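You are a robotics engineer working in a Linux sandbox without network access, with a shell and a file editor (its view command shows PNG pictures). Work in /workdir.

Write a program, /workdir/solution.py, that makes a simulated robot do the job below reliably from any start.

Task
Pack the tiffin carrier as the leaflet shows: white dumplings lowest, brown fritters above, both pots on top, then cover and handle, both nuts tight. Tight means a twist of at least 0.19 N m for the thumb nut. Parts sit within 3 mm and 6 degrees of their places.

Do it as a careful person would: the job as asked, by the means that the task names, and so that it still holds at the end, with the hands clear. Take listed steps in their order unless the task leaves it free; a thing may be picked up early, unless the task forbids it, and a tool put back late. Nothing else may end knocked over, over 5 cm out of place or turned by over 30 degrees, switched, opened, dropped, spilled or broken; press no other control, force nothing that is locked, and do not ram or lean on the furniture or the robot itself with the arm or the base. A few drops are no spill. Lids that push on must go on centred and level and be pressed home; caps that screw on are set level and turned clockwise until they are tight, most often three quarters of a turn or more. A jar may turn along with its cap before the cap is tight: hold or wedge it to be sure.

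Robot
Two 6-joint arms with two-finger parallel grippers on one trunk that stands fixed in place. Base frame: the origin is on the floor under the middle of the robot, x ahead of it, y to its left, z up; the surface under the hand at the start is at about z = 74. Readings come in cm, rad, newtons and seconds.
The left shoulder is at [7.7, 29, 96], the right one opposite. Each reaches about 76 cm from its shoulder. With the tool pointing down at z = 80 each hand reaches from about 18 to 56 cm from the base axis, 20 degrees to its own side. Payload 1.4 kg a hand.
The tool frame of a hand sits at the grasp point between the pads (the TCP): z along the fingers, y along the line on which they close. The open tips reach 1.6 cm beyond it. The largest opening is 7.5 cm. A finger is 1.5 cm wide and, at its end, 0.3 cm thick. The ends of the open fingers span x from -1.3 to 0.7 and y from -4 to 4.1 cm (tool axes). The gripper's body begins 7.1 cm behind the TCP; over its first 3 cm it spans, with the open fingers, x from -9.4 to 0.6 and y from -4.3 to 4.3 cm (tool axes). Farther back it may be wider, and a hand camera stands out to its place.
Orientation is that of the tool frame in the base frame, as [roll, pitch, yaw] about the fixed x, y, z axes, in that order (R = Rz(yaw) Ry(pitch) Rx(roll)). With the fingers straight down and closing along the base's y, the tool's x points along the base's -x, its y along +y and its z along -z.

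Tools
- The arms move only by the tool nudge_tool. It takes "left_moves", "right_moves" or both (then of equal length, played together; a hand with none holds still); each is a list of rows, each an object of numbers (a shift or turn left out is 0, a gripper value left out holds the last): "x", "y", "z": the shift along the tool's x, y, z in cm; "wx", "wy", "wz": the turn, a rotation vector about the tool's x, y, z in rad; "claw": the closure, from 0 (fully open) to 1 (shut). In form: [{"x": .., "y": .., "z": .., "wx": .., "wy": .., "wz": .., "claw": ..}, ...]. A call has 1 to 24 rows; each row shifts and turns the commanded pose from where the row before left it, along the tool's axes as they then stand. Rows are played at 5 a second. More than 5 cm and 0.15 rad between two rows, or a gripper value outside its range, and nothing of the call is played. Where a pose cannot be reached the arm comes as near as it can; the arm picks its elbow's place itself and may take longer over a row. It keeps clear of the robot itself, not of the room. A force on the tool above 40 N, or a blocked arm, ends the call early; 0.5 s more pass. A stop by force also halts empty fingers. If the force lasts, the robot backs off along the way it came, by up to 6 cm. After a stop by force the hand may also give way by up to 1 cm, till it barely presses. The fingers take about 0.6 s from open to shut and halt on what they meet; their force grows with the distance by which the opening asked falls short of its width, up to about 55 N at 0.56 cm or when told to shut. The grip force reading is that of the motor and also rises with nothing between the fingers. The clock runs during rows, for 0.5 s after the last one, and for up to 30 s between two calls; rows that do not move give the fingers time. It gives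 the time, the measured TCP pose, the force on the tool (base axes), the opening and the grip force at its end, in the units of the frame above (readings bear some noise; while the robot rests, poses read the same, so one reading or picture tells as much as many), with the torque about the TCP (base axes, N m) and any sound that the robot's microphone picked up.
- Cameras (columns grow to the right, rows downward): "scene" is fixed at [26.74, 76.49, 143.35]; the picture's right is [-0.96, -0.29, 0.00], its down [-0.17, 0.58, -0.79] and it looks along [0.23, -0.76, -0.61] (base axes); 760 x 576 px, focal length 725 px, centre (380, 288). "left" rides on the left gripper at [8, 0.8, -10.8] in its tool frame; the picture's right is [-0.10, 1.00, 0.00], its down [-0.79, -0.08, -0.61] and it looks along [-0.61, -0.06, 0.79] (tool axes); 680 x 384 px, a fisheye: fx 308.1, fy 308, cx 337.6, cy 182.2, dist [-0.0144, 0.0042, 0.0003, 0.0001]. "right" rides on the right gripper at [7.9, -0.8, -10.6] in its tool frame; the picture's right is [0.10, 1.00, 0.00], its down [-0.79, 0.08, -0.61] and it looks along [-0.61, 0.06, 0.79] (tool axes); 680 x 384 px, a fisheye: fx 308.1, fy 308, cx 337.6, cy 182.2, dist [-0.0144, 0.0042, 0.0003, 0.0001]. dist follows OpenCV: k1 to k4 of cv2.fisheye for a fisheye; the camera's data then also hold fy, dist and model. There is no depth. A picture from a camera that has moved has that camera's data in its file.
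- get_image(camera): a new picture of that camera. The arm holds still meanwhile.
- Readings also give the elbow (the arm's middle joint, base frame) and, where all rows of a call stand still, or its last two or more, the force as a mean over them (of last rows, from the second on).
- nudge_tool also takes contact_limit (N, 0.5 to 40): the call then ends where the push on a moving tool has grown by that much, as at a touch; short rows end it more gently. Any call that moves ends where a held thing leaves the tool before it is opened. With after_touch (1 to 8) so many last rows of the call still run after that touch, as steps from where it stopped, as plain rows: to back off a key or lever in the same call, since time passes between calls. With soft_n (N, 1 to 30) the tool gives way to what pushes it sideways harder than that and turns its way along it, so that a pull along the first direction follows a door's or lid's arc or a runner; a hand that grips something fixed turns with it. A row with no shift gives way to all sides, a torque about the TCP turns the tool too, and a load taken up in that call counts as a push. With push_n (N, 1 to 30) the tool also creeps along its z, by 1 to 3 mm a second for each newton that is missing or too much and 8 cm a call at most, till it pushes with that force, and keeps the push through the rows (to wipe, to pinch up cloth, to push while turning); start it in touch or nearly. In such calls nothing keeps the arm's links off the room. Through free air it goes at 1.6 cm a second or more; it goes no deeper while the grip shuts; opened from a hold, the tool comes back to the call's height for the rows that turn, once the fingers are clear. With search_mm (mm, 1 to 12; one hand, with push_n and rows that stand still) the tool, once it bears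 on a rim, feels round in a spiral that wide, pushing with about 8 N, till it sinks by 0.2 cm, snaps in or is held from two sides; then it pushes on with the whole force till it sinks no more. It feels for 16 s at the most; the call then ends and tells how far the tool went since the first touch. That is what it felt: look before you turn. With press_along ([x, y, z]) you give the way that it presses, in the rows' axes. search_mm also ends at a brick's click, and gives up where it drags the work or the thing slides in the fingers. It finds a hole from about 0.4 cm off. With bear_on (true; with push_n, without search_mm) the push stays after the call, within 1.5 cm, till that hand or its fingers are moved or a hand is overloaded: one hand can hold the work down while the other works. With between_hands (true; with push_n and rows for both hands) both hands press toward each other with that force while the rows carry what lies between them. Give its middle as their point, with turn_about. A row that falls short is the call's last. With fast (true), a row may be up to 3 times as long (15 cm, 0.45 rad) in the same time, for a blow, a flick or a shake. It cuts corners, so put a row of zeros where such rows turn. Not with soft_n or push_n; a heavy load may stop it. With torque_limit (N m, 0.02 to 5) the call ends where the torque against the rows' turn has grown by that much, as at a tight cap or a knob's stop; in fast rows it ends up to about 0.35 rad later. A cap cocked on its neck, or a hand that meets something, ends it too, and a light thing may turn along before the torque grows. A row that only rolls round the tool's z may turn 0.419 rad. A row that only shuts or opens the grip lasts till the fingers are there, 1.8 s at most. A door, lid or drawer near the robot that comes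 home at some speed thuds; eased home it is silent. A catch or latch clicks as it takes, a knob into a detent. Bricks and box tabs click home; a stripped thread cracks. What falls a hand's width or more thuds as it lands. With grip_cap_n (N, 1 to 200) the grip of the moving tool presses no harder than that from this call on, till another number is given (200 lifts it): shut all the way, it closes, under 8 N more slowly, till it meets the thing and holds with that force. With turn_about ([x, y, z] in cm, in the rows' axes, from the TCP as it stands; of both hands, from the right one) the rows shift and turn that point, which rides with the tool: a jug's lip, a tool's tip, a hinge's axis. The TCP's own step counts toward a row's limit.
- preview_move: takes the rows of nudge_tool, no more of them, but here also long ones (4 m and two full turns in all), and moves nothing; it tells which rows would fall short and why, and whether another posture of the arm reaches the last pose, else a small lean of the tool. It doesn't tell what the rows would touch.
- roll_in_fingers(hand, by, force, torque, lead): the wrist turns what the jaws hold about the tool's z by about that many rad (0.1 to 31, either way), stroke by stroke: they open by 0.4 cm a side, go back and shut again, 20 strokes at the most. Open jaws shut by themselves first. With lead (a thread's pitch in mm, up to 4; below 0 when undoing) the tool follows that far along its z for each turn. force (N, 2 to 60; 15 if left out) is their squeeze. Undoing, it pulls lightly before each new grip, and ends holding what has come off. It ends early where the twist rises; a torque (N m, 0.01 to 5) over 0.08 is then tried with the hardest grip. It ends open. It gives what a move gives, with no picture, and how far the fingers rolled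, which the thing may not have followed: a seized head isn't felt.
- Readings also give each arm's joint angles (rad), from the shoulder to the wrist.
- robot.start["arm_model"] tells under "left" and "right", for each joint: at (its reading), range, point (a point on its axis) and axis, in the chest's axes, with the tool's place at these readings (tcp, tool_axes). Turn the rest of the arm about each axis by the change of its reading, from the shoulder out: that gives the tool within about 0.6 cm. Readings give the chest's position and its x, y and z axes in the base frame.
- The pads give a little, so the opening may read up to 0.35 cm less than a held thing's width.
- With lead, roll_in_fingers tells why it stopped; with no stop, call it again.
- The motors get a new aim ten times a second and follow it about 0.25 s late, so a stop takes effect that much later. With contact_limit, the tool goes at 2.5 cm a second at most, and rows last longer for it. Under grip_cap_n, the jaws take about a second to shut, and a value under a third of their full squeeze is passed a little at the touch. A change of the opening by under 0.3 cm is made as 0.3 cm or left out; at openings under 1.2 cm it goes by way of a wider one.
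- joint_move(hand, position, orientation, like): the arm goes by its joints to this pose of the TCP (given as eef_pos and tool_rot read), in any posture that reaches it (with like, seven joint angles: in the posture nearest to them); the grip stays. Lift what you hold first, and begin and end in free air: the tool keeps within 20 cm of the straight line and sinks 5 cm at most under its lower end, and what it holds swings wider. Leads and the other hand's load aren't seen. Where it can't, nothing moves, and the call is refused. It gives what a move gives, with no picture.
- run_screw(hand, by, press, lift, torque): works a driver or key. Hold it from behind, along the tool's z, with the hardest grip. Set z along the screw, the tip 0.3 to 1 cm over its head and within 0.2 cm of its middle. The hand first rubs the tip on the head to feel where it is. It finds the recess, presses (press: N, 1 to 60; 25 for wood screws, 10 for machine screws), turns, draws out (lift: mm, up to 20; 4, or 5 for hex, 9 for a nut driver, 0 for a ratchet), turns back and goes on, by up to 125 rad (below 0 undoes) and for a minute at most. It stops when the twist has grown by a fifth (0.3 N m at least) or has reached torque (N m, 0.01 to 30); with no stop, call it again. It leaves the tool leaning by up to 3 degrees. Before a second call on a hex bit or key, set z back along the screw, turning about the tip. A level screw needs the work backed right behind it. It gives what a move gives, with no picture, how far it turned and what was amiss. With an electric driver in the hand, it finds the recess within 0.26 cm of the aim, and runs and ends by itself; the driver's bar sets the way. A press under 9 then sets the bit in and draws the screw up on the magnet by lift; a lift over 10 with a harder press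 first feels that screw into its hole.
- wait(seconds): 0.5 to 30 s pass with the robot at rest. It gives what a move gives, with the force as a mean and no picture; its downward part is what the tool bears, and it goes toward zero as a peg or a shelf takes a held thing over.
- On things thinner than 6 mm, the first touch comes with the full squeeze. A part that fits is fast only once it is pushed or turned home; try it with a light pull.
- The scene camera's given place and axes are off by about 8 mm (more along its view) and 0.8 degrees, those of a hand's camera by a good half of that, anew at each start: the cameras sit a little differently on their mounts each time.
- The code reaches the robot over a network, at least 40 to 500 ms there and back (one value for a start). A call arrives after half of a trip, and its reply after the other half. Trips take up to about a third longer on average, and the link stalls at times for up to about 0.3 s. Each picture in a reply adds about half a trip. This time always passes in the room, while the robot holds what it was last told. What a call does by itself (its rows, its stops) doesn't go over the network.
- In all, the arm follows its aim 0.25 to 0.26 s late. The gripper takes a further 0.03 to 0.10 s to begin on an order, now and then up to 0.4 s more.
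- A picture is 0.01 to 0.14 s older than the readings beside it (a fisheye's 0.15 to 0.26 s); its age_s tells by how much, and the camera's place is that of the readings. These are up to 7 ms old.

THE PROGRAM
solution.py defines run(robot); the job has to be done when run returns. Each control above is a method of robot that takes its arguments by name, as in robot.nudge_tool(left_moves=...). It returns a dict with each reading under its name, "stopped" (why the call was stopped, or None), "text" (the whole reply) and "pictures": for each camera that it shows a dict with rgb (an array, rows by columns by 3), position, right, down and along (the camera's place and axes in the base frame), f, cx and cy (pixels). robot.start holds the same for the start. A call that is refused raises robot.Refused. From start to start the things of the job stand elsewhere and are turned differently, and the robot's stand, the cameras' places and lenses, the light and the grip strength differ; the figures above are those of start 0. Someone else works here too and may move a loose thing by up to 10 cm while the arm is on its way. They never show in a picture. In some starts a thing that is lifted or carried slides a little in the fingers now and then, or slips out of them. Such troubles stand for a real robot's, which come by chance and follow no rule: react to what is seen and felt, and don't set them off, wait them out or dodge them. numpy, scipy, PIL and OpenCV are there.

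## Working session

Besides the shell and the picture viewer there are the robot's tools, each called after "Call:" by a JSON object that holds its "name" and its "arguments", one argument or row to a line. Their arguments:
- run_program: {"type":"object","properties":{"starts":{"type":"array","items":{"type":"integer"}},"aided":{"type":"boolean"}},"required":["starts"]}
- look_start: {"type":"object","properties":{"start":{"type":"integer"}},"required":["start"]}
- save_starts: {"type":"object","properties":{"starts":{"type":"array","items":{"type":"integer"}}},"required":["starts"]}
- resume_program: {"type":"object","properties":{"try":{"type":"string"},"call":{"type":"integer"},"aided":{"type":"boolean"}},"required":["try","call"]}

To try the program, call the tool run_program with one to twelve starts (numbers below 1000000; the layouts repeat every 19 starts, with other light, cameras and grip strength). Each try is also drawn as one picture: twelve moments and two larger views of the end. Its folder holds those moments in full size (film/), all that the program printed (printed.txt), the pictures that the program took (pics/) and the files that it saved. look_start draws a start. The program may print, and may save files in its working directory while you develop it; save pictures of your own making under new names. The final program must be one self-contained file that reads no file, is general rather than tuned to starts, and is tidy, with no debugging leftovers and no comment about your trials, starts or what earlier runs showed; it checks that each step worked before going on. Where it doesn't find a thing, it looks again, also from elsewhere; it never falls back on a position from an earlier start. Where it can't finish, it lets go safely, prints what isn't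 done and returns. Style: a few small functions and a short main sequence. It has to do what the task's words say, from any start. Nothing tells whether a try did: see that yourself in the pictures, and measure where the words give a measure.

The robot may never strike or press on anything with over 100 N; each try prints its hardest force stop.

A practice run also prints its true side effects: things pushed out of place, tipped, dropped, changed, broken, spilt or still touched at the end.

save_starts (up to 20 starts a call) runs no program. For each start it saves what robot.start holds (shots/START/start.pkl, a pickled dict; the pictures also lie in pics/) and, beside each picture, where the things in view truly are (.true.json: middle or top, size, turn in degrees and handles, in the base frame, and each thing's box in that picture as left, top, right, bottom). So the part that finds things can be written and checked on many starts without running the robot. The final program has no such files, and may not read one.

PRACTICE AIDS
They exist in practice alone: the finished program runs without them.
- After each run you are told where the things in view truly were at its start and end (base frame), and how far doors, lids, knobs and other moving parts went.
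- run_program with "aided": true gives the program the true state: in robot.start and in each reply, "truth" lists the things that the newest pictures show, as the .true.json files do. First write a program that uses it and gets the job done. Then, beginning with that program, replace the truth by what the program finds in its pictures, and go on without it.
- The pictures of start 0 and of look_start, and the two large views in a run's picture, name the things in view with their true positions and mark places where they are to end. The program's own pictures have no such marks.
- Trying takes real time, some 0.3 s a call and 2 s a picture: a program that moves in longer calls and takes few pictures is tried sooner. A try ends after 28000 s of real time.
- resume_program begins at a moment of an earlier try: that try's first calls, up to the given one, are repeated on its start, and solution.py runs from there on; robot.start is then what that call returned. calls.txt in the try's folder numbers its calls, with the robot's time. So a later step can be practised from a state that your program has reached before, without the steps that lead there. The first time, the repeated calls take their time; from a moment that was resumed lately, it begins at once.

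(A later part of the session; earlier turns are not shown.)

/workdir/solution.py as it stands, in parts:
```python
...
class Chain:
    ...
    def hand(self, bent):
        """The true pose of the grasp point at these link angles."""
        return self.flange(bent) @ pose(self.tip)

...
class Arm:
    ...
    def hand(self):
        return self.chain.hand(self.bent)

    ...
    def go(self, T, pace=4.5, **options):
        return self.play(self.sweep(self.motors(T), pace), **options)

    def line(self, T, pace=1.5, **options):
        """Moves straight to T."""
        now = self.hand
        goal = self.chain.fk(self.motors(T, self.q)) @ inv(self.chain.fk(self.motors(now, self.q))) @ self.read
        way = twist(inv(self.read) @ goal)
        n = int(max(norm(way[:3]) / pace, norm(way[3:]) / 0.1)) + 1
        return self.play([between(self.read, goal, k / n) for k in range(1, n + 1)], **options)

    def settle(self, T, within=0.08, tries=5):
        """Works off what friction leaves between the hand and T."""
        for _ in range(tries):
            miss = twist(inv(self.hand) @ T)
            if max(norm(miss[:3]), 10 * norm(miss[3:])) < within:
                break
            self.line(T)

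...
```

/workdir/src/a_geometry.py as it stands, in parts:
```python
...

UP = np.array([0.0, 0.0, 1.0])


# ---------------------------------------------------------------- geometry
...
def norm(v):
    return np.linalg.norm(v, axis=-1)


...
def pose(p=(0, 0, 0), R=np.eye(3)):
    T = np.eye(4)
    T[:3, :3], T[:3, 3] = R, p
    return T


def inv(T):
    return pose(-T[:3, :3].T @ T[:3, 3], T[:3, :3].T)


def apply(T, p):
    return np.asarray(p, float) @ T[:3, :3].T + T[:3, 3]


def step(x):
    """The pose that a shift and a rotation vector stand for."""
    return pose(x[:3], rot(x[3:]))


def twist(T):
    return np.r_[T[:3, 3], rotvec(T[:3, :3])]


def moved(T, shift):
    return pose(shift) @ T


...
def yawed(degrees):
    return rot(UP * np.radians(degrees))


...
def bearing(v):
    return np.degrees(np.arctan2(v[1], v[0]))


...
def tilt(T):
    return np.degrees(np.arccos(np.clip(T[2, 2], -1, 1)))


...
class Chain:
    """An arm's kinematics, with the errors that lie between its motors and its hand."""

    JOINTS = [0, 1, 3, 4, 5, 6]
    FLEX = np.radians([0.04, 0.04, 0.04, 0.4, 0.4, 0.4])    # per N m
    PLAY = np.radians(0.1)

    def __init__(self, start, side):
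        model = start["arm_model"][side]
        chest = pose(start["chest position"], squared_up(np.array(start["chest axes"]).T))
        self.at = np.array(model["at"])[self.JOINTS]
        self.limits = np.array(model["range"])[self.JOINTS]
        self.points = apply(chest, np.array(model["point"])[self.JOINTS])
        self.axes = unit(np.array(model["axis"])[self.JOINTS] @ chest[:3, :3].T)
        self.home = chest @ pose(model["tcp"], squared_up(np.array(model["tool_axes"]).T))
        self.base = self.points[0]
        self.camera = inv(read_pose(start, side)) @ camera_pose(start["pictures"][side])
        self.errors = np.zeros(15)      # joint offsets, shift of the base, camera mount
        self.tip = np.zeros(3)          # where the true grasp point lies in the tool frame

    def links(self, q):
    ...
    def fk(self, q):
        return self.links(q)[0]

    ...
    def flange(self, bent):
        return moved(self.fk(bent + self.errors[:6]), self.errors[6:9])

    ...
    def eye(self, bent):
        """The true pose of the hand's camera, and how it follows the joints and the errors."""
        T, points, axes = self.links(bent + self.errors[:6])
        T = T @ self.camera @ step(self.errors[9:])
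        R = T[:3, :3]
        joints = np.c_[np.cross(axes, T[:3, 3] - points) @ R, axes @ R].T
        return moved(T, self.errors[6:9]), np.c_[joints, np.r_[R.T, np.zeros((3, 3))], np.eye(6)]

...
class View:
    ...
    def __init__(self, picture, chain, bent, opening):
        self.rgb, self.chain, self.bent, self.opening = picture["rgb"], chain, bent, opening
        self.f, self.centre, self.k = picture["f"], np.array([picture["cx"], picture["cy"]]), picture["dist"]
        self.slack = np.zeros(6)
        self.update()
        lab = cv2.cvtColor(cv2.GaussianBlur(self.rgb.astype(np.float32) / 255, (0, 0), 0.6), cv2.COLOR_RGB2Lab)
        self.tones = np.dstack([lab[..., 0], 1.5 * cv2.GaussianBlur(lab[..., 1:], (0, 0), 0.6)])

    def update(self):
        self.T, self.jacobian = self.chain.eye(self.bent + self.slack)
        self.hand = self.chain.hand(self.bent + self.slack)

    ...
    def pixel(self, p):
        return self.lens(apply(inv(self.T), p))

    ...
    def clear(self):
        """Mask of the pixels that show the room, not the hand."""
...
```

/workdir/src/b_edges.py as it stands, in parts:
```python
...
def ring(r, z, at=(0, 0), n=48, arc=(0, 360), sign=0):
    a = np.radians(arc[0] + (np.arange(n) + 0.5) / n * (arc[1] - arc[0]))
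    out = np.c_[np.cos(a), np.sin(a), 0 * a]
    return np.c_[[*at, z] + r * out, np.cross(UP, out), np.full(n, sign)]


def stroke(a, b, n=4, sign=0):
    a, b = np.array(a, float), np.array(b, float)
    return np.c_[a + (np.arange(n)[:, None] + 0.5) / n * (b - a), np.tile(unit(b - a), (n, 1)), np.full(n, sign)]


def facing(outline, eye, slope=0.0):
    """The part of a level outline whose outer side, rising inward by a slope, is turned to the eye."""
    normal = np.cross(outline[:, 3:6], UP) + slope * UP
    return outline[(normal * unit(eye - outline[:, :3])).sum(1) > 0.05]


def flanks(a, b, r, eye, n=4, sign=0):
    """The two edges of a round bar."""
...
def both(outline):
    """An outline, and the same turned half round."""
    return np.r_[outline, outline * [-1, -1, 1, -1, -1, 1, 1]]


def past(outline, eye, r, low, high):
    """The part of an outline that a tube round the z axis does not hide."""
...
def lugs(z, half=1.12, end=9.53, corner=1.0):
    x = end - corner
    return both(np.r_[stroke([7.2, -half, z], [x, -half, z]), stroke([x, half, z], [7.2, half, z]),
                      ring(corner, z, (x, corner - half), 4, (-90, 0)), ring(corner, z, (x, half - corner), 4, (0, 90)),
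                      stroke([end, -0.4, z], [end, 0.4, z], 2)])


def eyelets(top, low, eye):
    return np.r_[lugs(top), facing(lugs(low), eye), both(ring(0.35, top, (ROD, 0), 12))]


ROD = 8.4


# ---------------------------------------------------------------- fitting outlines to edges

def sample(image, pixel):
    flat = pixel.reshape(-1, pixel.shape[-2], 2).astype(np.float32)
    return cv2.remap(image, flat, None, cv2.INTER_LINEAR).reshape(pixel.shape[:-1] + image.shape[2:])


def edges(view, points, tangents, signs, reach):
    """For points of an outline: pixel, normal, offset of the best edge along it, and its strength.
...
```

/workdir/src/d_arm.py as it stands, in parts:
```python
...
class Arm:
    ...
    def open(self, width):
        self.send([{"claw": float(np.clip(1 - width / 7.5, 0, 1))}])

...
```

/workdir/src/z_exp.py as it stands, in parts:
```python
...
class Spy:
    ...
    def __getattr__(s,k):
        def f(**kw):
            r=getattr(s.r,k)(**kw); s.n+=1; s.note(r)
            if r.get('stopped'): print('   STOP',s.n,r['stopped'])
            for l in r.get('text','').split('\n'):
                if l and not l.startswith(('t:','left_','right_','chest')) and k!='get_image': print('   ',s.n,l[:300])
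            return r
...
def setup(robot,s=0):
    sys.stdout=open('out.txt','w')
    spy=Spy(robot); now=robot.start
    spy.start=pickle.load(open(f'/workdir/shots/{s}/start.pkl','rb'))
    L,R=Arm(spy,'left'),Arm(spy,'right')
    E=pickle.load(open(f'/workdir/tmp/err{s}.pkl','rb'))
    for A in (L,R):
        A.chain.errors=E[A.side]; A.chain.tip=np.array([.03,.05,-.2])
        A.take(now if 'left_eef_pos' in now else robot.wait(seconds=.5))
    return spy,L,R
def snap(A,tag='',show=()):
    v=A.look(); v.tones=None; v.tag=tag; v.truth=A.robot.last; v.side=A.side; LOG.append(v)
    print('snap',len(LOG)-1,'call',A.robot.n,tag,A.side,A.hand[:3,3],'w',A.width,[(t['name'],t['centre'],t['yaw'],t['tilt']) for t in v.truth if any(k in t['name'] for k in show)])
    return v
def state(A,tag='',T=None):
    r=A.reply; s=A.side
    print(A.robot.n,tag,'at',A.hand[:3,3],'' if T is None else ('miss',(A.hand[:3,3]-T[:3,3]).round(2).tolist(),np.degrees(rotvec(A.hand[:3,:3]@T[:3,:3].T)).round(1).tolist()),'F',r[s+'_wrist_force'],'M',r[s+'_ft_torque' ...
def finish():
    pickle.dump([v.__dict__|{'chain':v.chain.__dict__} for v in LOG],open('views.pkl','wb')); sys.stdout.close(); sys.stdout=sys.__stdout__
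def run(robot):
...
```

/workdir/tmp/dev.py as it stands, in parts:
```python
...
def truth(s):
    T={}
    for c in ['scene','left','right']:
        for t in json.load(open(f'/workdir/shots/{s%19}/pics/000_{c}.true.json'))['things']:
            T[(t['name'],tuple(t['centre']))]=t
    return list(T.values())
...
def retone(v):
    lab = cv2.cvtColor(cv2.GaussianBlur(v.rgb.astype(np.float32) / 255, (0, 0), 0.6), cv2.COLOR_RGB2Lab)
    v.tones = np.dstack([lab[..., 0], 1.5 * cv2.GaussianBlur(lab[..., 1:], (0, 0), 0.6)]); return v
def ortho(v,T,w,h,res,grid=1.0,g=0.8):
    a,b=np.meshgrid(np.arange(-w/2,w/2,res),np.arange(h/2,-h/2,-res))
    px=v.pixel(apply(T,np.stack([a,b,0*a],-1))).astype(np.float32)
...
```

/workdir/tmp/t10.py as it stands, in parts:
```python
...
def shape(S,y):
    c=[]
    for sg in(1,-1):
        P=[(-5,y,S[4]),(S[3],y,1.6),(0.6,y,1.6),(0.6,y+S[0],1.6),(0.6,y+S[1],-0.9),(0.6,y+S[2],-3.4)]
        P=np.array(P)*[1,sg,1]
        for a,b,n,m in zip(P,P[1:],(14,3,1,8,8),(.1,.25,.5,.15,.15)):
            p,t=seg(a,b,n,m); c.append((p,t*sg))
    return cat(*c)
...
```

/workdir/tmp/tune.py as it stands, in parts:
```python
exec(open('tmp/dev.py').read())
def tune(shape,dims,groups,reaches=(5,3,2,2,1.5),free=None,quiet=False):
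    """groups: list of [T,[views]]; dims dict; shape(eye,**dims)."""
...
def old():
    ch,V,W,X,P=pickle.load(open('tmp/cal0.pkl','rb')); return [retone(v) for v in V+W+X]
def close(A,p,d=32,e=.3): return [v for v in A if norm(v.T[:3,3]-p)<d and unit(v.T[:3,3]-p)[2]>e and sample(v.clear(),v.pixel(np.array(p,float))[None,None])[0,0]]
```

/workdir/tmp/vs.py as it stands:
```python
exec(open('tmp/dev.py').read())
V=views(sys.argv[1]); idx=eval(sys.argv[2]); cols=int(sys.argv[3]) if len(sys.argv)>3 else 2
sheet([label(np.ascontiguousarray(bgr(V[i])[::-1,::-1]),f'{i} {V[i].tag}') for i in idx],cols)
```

View /workdir/tmp/sheet.png

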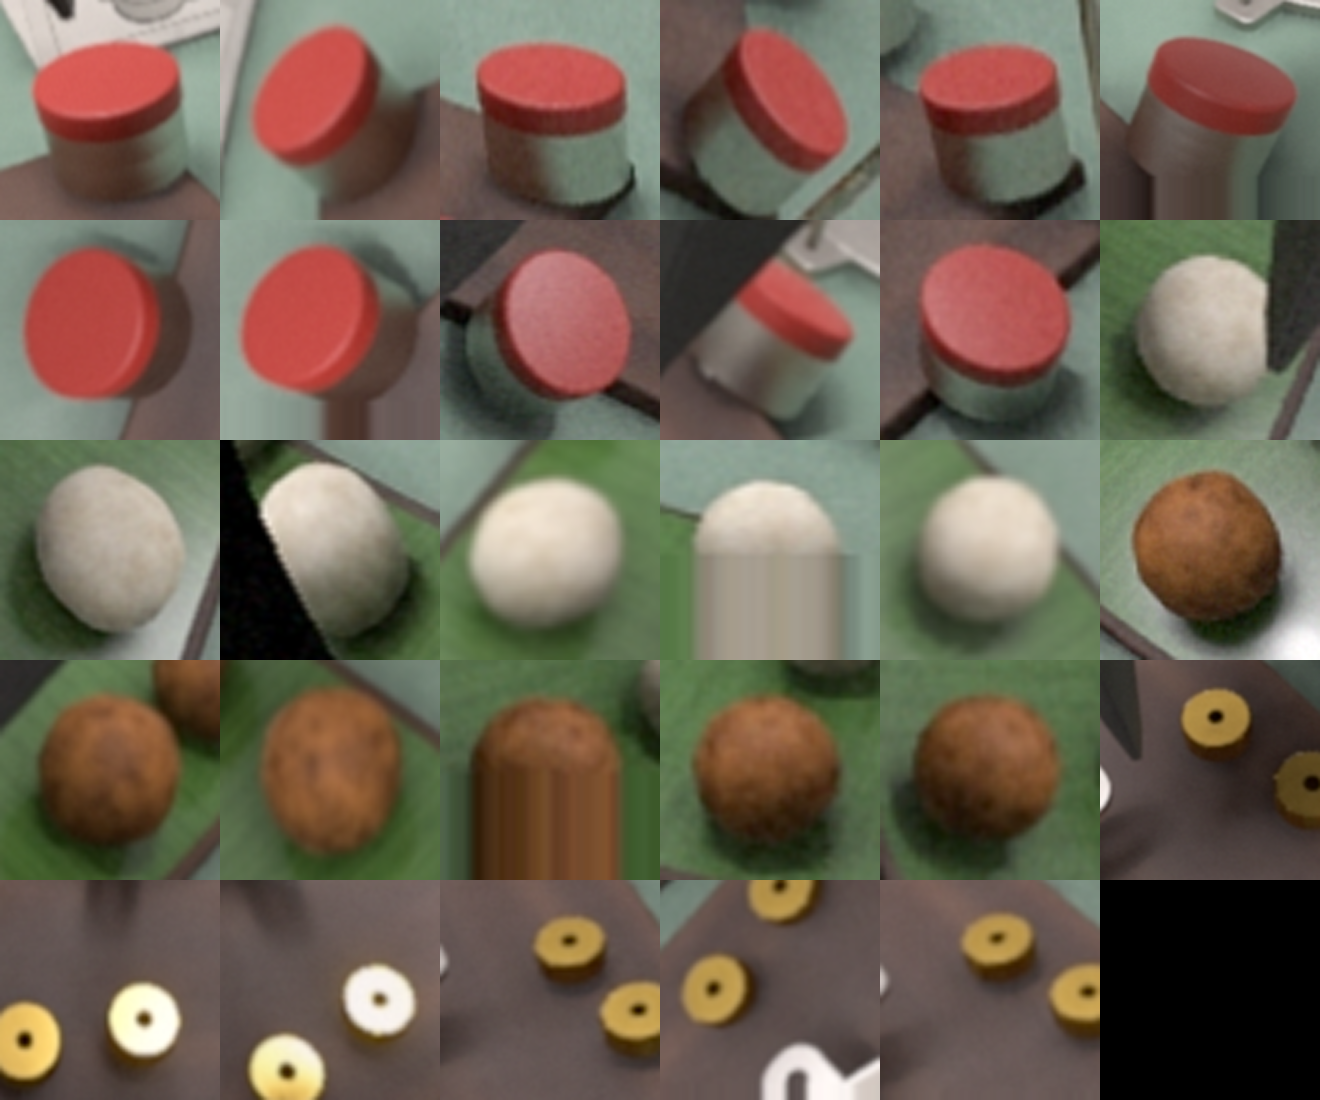

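```bash
cd /workdir; python - <<'E'
s=open('src/b_edges.py').read()
a=s.index('ROD = 8.4'); b=s.index('# ---------------------------------------------------------------- fitting')
s=s[:a]+'''def clipped(outline):
    """A disc's edge without the stretches where its lugs join it."""
    return outline[abs(outline[:, 1]) > 1.5]


def tier_outline(eye):
    return np.r_[ring(6.76, 4.55, n=72), facing(ring(7.08, 4.36, n=72), eye, 1), facing(ring(7, 0.05, n=72), eye),
                 flanks([0, 0, 0.4], [0, 0, 4.2], 6.99, eye, 6), past(eyelets(3.72, 3.33, eye), eye, 7.05, 0, 4.55)]


def rods_outline(eye, low=1.0):
    return np.concatenate([flanks([x, 0, low], [x, 0, 16.7], 0.27, eye, int(34 - 2 * low)) for x in (ROD, -ROD)])


def carrier_outline(eye):
    return np.r_[clipped(ring(7.06, 0.4, n=72)), lugs(0.4, 1.27, 9.52, 0.8), rods_outline(eye)]


def cover_outline(eye):
    return np.r_[clipped(ring(7.03, 0.45, n=72)), eyelets(0.4, 0, eye), ring(1.06, 2.3, n=16),
                 facing(ring(1.06, 1.25, n=16), eye), flanks([0, 0, 1.4], [0, 0, 2.2], 1.06, eye, 2)]


def handle_outline(eye):
    foot = np.r_[stroke([3.6, -1.6, 0.28], [6.7, -1.6, 0.28]), stroke([6.7, 1.6, 0.28], [3.6, 1.6, 0.28]),
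                 stroke([3.6, 1.6, 0.28], [3.6, -1.6, 0.28])]
    return np.r_[eyelets(0.3, 0, eye), both(foot), flanks([-2.6, 0, 4.7], [2.6, 0, 4.7], 0.74, eye, 10),
                 flanks([4.4, 0, 0.6], [4.4, 0, 2.8], 0.37, eye), flanks([-4.4, 0, 0.6], [-4.4, 0, 2.8], 0.37, eye)]


def drum(r, low, high, eye, n=32):
    ends = [ring(r, z, n=n) if open_to_view else facing(ring(r, z, n=n), eye)
            for z, open_to_view in ((high, eye[2] > high), (low, eye[2] < low))]
    return np.concatenate(ends + [flanks([0, 0, low], [0, 0, high], r, eye, 2)])


def pot_outline(eye):
    return np.r_[drum(2.43, 2.6, 3.55, eye), facing(ring(2.35, 0, n=16), eye), flanks([0, 0, 0.2], [0, 0, 2.4], 2.35, eye)]


def nut_outline(eye):
    return np.r_[drum(1.28, 0.6, 1.6, eye, 24), ring(0.27, 1.6, n=8)]


def ball_outline(eye):
    sight = eye - [0, 0, 1.65]
    slant = 1.72 / norm(sight)
    R = Rotation.align_vectors([sight], [UP])[0].as_matrix()
    o = ring(1.72 * np.sqrt(1 - slant ** 2), 1.72 * slant, n=40)
    return np.c_[o[:, :3] @ R.T + [0, 0, 1.65], o[:, 3:6] @ R.T, o[:, 6]]


'''+s[b:]+'''

def trace(shape, T, view, reach):
    """Offsets of the edges near an outline at T, their strengths, and how they follow the pose."""
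    o = shape(apply(inv(T), view.T[:3, 3]))
    points = apply(T, o[:, :3])
    at, normal, offset, strength = edges(view, points, o[:, 3:6] @ T[:3, :3].T, o[:, 6], reach)
    slope = np.stack([((view.pixel(points + 1e-3 * e) - at) * normal).sum(1) / 1e-3 for e in T[:3, :3].T], 1)
    shown = sample(view.mask, at[None])[0] == 1
    return offset[shown], strength[shown], np.c_[slope, np.cross(o[:, :3], slope)][shown]


def fit(shape, T, views, spread, reaches=(8, 5, 3, 2, 2)):
    """The pose that lays an outline on the views' edges, and the share of it that finds one.

    The spread tells how far it may lie from T: along its axes in cm, then about them in degrees."""
    prior, first = np.r_[spread[:3], np.radians(spread[3:])] ** -2.0, T
    for reach in reaches:
        offset, strength, J = map(np.concatenate, zip(*(trace(shape, T, view, reach) for view in views)))
        x, away = np.zeros(6), twist(inv(first) @ T)
        for _ in range(6):
            weight = np.clip(strength / 4 - 0.3, 0, 1) / (1 + ((offset - J @ x) / (0.3 * reach)) ** 2) * 4 / reach ** 2
            x = np.linalg.solve(J.T @ (J * weight[:, None]) + np.diag(prior), J.T @ (weight * offset) - prior * away)
        T = T @ step(x)
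    return T, ((abs(offset - J @ x) < 1) & (strength > 2.5)).sum() / max(len(offset), 20)
'''
open('src/b_edges.py','w').write(s)
s=open('src/a_geometry.py').read()
s=s.replace('UP = np.array([0.0, 0.0, 1.0])\n','UP = np.array([0.0, 0.0, 1.0])\nROD = 8.4       # from the carrier\'s middle to each rod\n')
s=s.replace('''        self.update()
        lab =''','''        self.update()
        self.mask = self.clear()
        lab =''')
s=s.replace('''        self.tip = np.zeros(3)          # where the true grasp point lies in the tool frame
''','''        self.level = np.eye(4)          # sets the arm's own frame upright on the table
''').replace("self.tip","Chain.TIP").replace('''    PLAY = np.radians(0.1)
''','''    PLAY = np.radians(0.1)
    TIP = np.array([0.03, 0.05, -0.2])                      # the pads' middle in the tool frame
''')
s=s.replace("return moved(self.fk(bent + self.errors[:6]), self.errors[6:9])","return self.level @ moved(self.fk(bent + self.errors[:6]), self.errors[6:9])")
s=s.replace("return moved(T, self.errors[6:9]), np.c_","return self.level @ moved(T, self.errors[6:9]), np.c_")
s=s.replace("moved(T @ pose(-Chain.TIP), -self","moved(inv(self.level) @ T @ pose(-Chain.TIP), -self")
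open('src/a_geometry.py','w').write(s)
s=open('tmp/dev.py').read()
s=s.replace("(0, 0), 0.6)]); return v","(0, 0), 0.6)])\n    if not hasattr(v.chain,'level'): v.chain.level=np.eye(4)\n    v.mask=v.clear(); return v")
open('tmp/dev.py','w').write(s)
s=open('src/z_exp.py').read()
s=s.replace("A.chain.errors=E[A.side]; A.chain.tip=np.array([.03,.05,-.2])","A.chain.errors=E[A.side]; A.chain.level=E['level']").replace("'chest'))","'chest','right joints','left joints'))").replace("v.tones=None; ","").replace("{'chain':v.chain.__dict__}","{'chain':v.chain.__dict__,'tones':None,'mask':None}")
open('src/z_exp.py','w').write(s)
E
cat > tmp/t18.py <<'E'
exec(open('tmp/tune.py').read())
A=old(); t=[]
T,s=fit(carrier_outline,pose([65.3,-10.2,74],yawed(-83)),close(A,[65.3,-10.2,80],40),[1,1,1,2,2,5]); print(T,s)
lev=pose([65.3,-10.2,74],yawed(bearing(T[:3,0])))@inv(T); print(twist(lev))
ch={id(v.chain):v.chain for v in A}.values()
for c in ch: c.level=lev
for v in A: v.update()
E=pickle.load(open('tmp/err0.pkl','rb')); E['level']=lev; pickle.dump(E,open('tmp/err0.pkl','wb'))
sh={'four':tier_outline,'two-':tier_outline,'rice':ball_outline,'unni':ball_outline,'chut':pot_outline,'carrier c':cover_outline,'carry':handle_outline}
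for tr in truth(0):
    f=[f for k,f in sh.items() if tr['name'].startswith(k)]
    if not f: continue
    T0=pose(tr['centre'],yawed(tr['yaw']))@pose([0,0,-tr['size'][2]/2]); vs=close(A,tr['centre'],42)
    T,s=fit(f[0],T0,vs,[1,1,1,20,20,5],(12,8,5,4,3,2,2)); print(tr['name'],len(vs),apply(T,[0,0,tr['size'][2]/2])-tr['centre'],round(bearing(T[:3,0])-tr['yaw'],1),round(tilt(T),1),tr['tilt'],round(s,2))
def pot(eye,r=2.43,lo=2.6,hi=3.55,rb=2.35): return np.r_[drum(r,lo,hi,eye), facing(ring(rb, 0, n=16), eye), flanks([0, 0, 0.2], [0, 0, 2.4], rb, eye)]
G=[[fit(pot_outline,pose(p),close(A,p,35),[1,1,1,20,20,1],(12,8,5,4,3,2,2))[0],close(A,p,35)] for p in ([68.8,9.4,75.2],[58.3,5.4,74.7])]
d=tune(pot,dict(r=2.43,lo=2.6,hi=3.55,rb=2.35),G,(3,2,2,1.5,1.5)); print([g[0][:3,3] for g in G])
E
python tmp/t18.py
```

```text
[[  0.12   0.99   0.02  65.23]
 [ -0.99   0.12   0.   -10.3 ]
 [  0.    -0.02   1.    73.97]
 [  0.     0.     0.     1.  ]] 0.936975649682832
[ 1.23  0.3  -0.94  0.   -0.02  0.  ]
four-well tier 6 [ 0.16  0.1  -0.24] 0.0 9.6 10 0.84
rice dumpling 35 [ 0.15  0.05 -0.17] -0.0 1.3 0 0.76
rice dumpling 45 [ 0.02  0.15 -0.18] 0.0 1.4 0 0.75
rice dumpling 47 [-0.09  0.05 -0.18] 0.0 1.1 0 0.77
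rice dumpling 40 [ 0.01  0.16 -0.19] -0.0 1.4 0 0.75
four-well tier 26 [ 0.19  0.07 -0.13] -0.1 1.0 0 0.75
unniyappam fritter 44 [ 0.05  0.08 -0.21] 0.0 0.7 0 0.87
unniyappam fritter 41 [ 0.01  0.16 -0.2 ] -0.0 1.4 0 0.85
unniyappam fritter 40 [ 0.02  0.17 -0.22] 0.0 1.4 0 0.85
unniyappam fritter 26 [ 0.02 -0.02 -0.21] 0.0 0.3 0 0.89
two-well tier 3 [ 0.11 -0.08 -0.37] -0.3 0.2 0 0.83
chutney pot 10 [ 0.13  0.01 -0.41] 0.0 0.5 0 0.88
chutney pot 23 [ 0.02  0.09 -0.3 ] 2.4 24.2 24 0.84
carrier cover 7 [-0.    0.03 -0.39] -0.2 0.0 0 0.96
carrying handle 17 [ 0.05  0.05 -0.19] -0.7 0.1 0 0.81
{'r': (2.442, 0.005), 'lo': (2.563, 0.03), 'hi': (3.432, 0.027), 'rb': (2.346, 0.008)} med 0.35 414
[array([68.93,  9.38, 74.88]), array([58.57,  5.78, 74.07])]
```

```bash
cd /workdir; sed -i 's/clipped(ring(7.06, 0.4, n=72)), lugs(0.4, 1.27/clipped(ring(7.06, 0.6, n=72)), lugs(0.6, 1.27/; s/drum(2.43, 2.6, 3.55, eye), facing(ring(2.35, 0, n=16)/drum(2.44, 2.7, 3.57, eye), facing(ring(2.35, 0.1, n=16)/' src/b_edges.py; python tmp/t18.py | head -8; cat runs/007_start0/calls.txt | sed -n 28,36p | cut -c1-150
cat > tmp/x6.py <<'E'
def rel(C,T):
    h=apply(inv(C)@T,[[ROD,0,3.33],[-ROD,0,3.33]])-[[ROD,0,17.1],[-ROD,0,17.1]]; return h.round(2).tolist()
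def main(robot,L,R):
    C=pose([65.3,-10.2,74],yawed(97))
    G=step(np.array([2.62,-6.74,3.62,-1.15,-2.16,0.45]))
    v=snap(R,'held'); T,s=fit(tier_outline,v.hand@G,[v],[.5,.5,.5,5,5,8]); G=inv(v.hand)@T; print('in hand',twist(G),s)
    H=C@pose([0,0,17.1-3.33+0.5])@inv(G)
    back=-C[:3,1]*np.sign(C[0,1])
    R.go(moved(H,12*back+[0,0,5]),pace=3); v0=snap(R,'front',['two','tiffin'])
    L.go(L.at([46,14,100],42,-10)); w=snap(L,'watch0')
    C,s=fit(carrier_outline,C,[v0,w],[1,1,.2,.3,.3,5]); print('carrier',C[:3,3],bearing(C[:3,0]),s)
    H=C@pose([0,0,17.1-3.33+0.5])@inv(G)
    R.line(moved(H,3*back+[0,0,1.5])); R.line(moved(H,[0,0,.5])); R.settle(H); state(R,'hover',H)
    def measure(tag):
        nonlocal C,G
        v,w=snap(R,tag,['two','tiffin']),snap(L,tag)
        T,s=fit(tier_outline,v.hand@G,[v],[.2,.2,.2,2,2,2],(4,2,2)); G=inv(v.hand)@T
        T2,s2=fit(tier_outline,T,[w],[.3,.3,.3,.1,.1,.1],(5,3,2,2)); w.T=moved(w.T,T[:3,3]-T2[:3,3])
        C1,s3=fit(rods_outline,C,[v],[.15,.15,.01,.05,.05,.4],(5,3,2,2))
        C,s4=fit(rods_outline,C,[v,w],[.3,.3,.01,.05,.05,1],(5,3,2,2))
        print('  G',twist(G),'left off',T2[:3,3]-T[:3,3],'C',C[:3,3],bearing(C[:3,0]).round(1),np.round([s,s2,s3,s4],2),'\n  holes',rel(C,T),'right only',rel(C1,T))
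    measure('hover')
    for h in (.4,.2):
        H=C@pose([0,0,17.1-3.33+h])@inv(G); R.settle(H,.06); state(R,'aim',H)
    measure('aimed')
    for h in (0,-.2,-.4,-.6,-.9):
        H=C@pose([0,0,17.1-3.33+h])@inv(G); R.line(H); state(R,f'down {h}',H)
    measure('in')
E
cat src/[a-y]_*.py src/z_exp.py tmp/x6.py > solution.py
```

```text
[[  0.12   0.99   0.02  65.23]
 [ -0.99   0.12   0.   -10.3 ]
 [  0.    -0.02   1.    73.77]
 [  0.     0.     0.     1.  ]] 0.9396481178396072
[ 1.23  0.31 -0.74  0.   -0.02  0.  ]
four-well tier 6 [ 0.16  0.1  -0.04] 0.0 9.6 10 0.84
rice dumpling 35 [0.15 0.05 0.03] -0.0 1.3 0 0.76
rice dumpling 43 [0.02 0.15 0.02] 0.0 1.4 0 0.75
28 28.1 s nudge_tool
29 28.2 s get_image
30 29.9 s wait
31 32.2 s nudge_tool
32 32.4 s get_image
33 34.1 s wait
34 38.4 s nudge_tool
35 38.6 s get_image
36 40.2 s nudge_tool
```

Call:
{"name": "resume_program", "arguments": {
  "try": "007_start0",
  "call": 33,
  "aided": true
}}

```text
start 0: the program ran to its end; ended at 63 s after 32 calls; force stops 0; side effects: carrier tier is still touched; picture: runs/008_start0/film.png
truly, at the start (base frame, cm): tiffin carrier middle [65.3, -10.2, 82.5], turned -83.0 degrees; four-well tier middle [70.2, 28.3, 77.4], turned -128.0 degrees; rice dumpling middle [50.7, 2.0, 76.4], turned 171.0 degrees; rice dumpling middle [48.7, -6.4, 76.4], turned -90.0 degrees; rice dumpling middle [51.7, -13.1, 76.4], turned 3.0 degrees; rice dumpling middle [48.7, -19.2, 76.4], turned -90.0 degrees; four-well tier middle [46.2, 24.5, 77.5], turned -86.0 degrees; unniyappam fritter middle [39.7, 1.5, 76.4], turned 55.0 degrees; unniyappam fritter middle [42.3, -6.4, 76.4], turned -90.0 degrees; unniyappam fritter middle [42.3, -12.8, 76.4], turned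 -90.0 degrees; unniyappam fritter middle [39.7, -18.2, 76.4], turned 85.0 degrees; two-well tier middle [67.1, -50.5, 77.5], turned -131.0 degrees; chutney pot middle [68.8, 9.4, 77.0], turned -74.0 degrees; chutney pot middle [58.3, 5.4, 76.5], turned -28.0 degrees; carrier cover middle [42.8, -45.3, 76.4], turned 105.0 degrees; carrying handle middle [60.1, -30.3, 78.0], turned 0.0 degrees
truly, at the end (base frame, cm): tiffin carrier middle [65.3, -10.2, 82.5], turned -83.0 degrees; four-well tier middle [70.2, 28.3, 77.4], turned -128.0 degrees; rice dumpling middle [50.7, 2.0, 76.4], turned 171.0 degrees; rice dumpling middle [48.7, -6.4, 76.4], turned -90.0 degrees; rice dumpling middle [51.7, -13.1, 76.4], turned 3.0 degrees; rice dumpling middle [48.7, -19.2, 76.4], turned -90.0 degrees; four-well tier middle [46.2, 24.5, 77.5], turned -86.0 degrees; unniyappam fritter middle [39.7, 1.5, 76.4], turned 55.0 degrees; unniyappam fritter middle [42.3, -6.4, 76.4], turned -90.0 degrees; unniyappam fritter middle [42.3, -12.8, 76.4], turned -90.0 degrees; unniyappam fritter middle [39.7, -18.2, 76.4], turned 85.0 degrees; two-well tier middle [65.3, -10.2, 89.3], turned -84.0 degrees; chutney pot middle [68.8, 9.4, 77.0], turned -74.0 degrees; chutney pot middle [58.3, 5.4, 76.5], turned -28.0 degrees; carrier cover middle [42.8, -45.3, 76.4], turned 105.0 degrees; carrying handle middle [60.1, -30.3, 78.0], turned 0.0 degrees
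```

```bash
cd /workdir; cat runs/008_start0/out.txt; python tmp/vs.py runs/008_start0 "[1,2,5,6,7,8]" 2
```

```text
snap 0 call 1 held right [ 56.91 -43.55  93.17] w 0.19 []
in hand [ 2.57 -6.75  3.63 -1.15 -2.16  0.45] 0.9523809523809523
snap 1 call 3 front right [48.28 -7.4  96.48] w 0.19 [('tiffin carrier', [65.3, -10.2, 82.5], -83.0, 0), ('two-well tier', [53.1, -12.3, 94.5], -83.0, 2)]
snap 2 call 5 watch0 left [45.83 14.06 99.88] w 7.49 []
carrier [ 65.26 -10.19  73.99] 96.9253248350951 0.6243243243243243
12 hover at [60.41 -5.54 92.64] ('miss', [0.03, -0.1, -0.03], [-0.1, -0.0, 0.0]) F [3.6, 0.7, -2.0] M [0.04, 0.06, 0.02] w 0.19 55.4
snap 3 call 13 hover right [60.41 -5.54 92.64] w 0.19 [('tiffin carrier', [65.3, -10.2, 82.5], -83.0, 0), ('two-well tier', [65.1, -10.3, 90.4], -84.0, 0)]
snap 4 call 14 hover left [45.83 14.06 99.88] w 7.49 []
  G [ 2.57 -6.75  3.63 -1.16 -2.16  0.45] left off [ 0.02 -0.15 -0.29] C [ 65.38 -10.14  74.  ] 96.8 [0.97 0.7  0.73 0.79] 
  holes [[-0.14, 0.14, 0.47], [-0.14, 0.05, 0.48]] right only [[-0.14, 0.14, 0.47], [-0.14, 0.07, 0.48]]
19 aim at [60.47 -5.34 92.6 ] ('miss', [-0.04, 0.02, 0.04], [-0.1, -0.1, -0.0]) F [-3.4, -1.7, -1.6] M [0.1, 0.07, 0.0] w 0.19 55.6
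23 aim at [60.54 -5.35 92.34] ('miss', [0.03, 0.01, -0.02], [-0.1, 0.0, -0.0]) F [-10.4, -5.3, -3.6] M [0.13, -0.02, 0.1] w 0.19 54.8
snap 5 call 24 aimed right [60.54 -5.35 92.34] w 0.19 [('tiffin carrier', [65.3, -10.2, 82.5], -83.0, 0), ('two-well tier', [65.3, -10.1, 90.3], -84.0, 0)]
snap 6 call 25 aimed left [45.83 14.06 99.88] w 7.49 []
  G [ 2.58 -6.75  3.63 -1.16 -2.16  0.45] left off [ 0.06 -0.07 -0.17] C [ 65.35 -10.2   73.99] 96.8 [0.95 0.67 0.72 0.79] 
  holes [[0.06, -0.07, 0.17], [0.06, -0.07, 0.19]] right only [[0.05, -0.05, 0.17], [0.05, -0.06, 0.19]]
26 down 0 at [60.47 -5.38 91.95] ('miss', [-0.01, 0.04, -0.21], [-0.1, 0.2, 0.2]) F [1.3, 0.8, -0.2] M [0.1, 0.14, 0.01] w 0.19 54.9
27 down -0.2 at [60.56 -5.41 91.64] ('miss', [0.07, 0.0, -0.32], [0.1, -0.1, -0.3]) F [3.9, 0.7, -0.8] M [0.06, 0.12, 0.05] w 0.19 54.8
28 down -0.4 at [60.54 -5.41 91.65] ('miss', [0.05, 0.0, -0.11], [0.1, -0.1, -0.1]) F [0.9, -0.3, -2.5] M [0.08, 0.07, 0.12] w 0.19 55.0
29 down -0.6 at [60.57 -5.45 91.66] ('miss', [0.08, -0.04, 0.1], [0.0, -0.2, -0.1]) F [9.9, 5.2, -0.5] M [0.05, 0.18, -0.08] w 0.19 55.2
30 down -0.9 at [60.55 -5.46 91.49] ('miss', [0.06, -0.05, 0.22], [0.1, -0.3, -0.1]) F [6.4, 2.4, 1.1] M [-0.01, 0.26, 0.05] w 0.19 55.1
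snap 7 call 31 in right [60.55 -5.46 91.49] w 0.19 [('tiffin carrier', [65.3, -10.2, 82.5], -83.0, 0), ('two-well tier', [65.3, -10.2, 89.3], -84.0, 0)]
snap 8 call 32 in left [45.83 14.06 99.88] w 7.49 []
  G [ 2.56 -6.75  3.64 -1.16 -2.15  0.45] left off [ 0.01  0.01 -0.33] C [ 65.38 -10.24  74.  ] 96.9 [0.92 0.67 0.75 0.77] 
  holes [[-0.02, -0.04, -0.65], [-0.02, -0.04, -0.64]] right only [[-0.03, 0.0, -0.65], [-0.03, -0.05, -0.64]]
```

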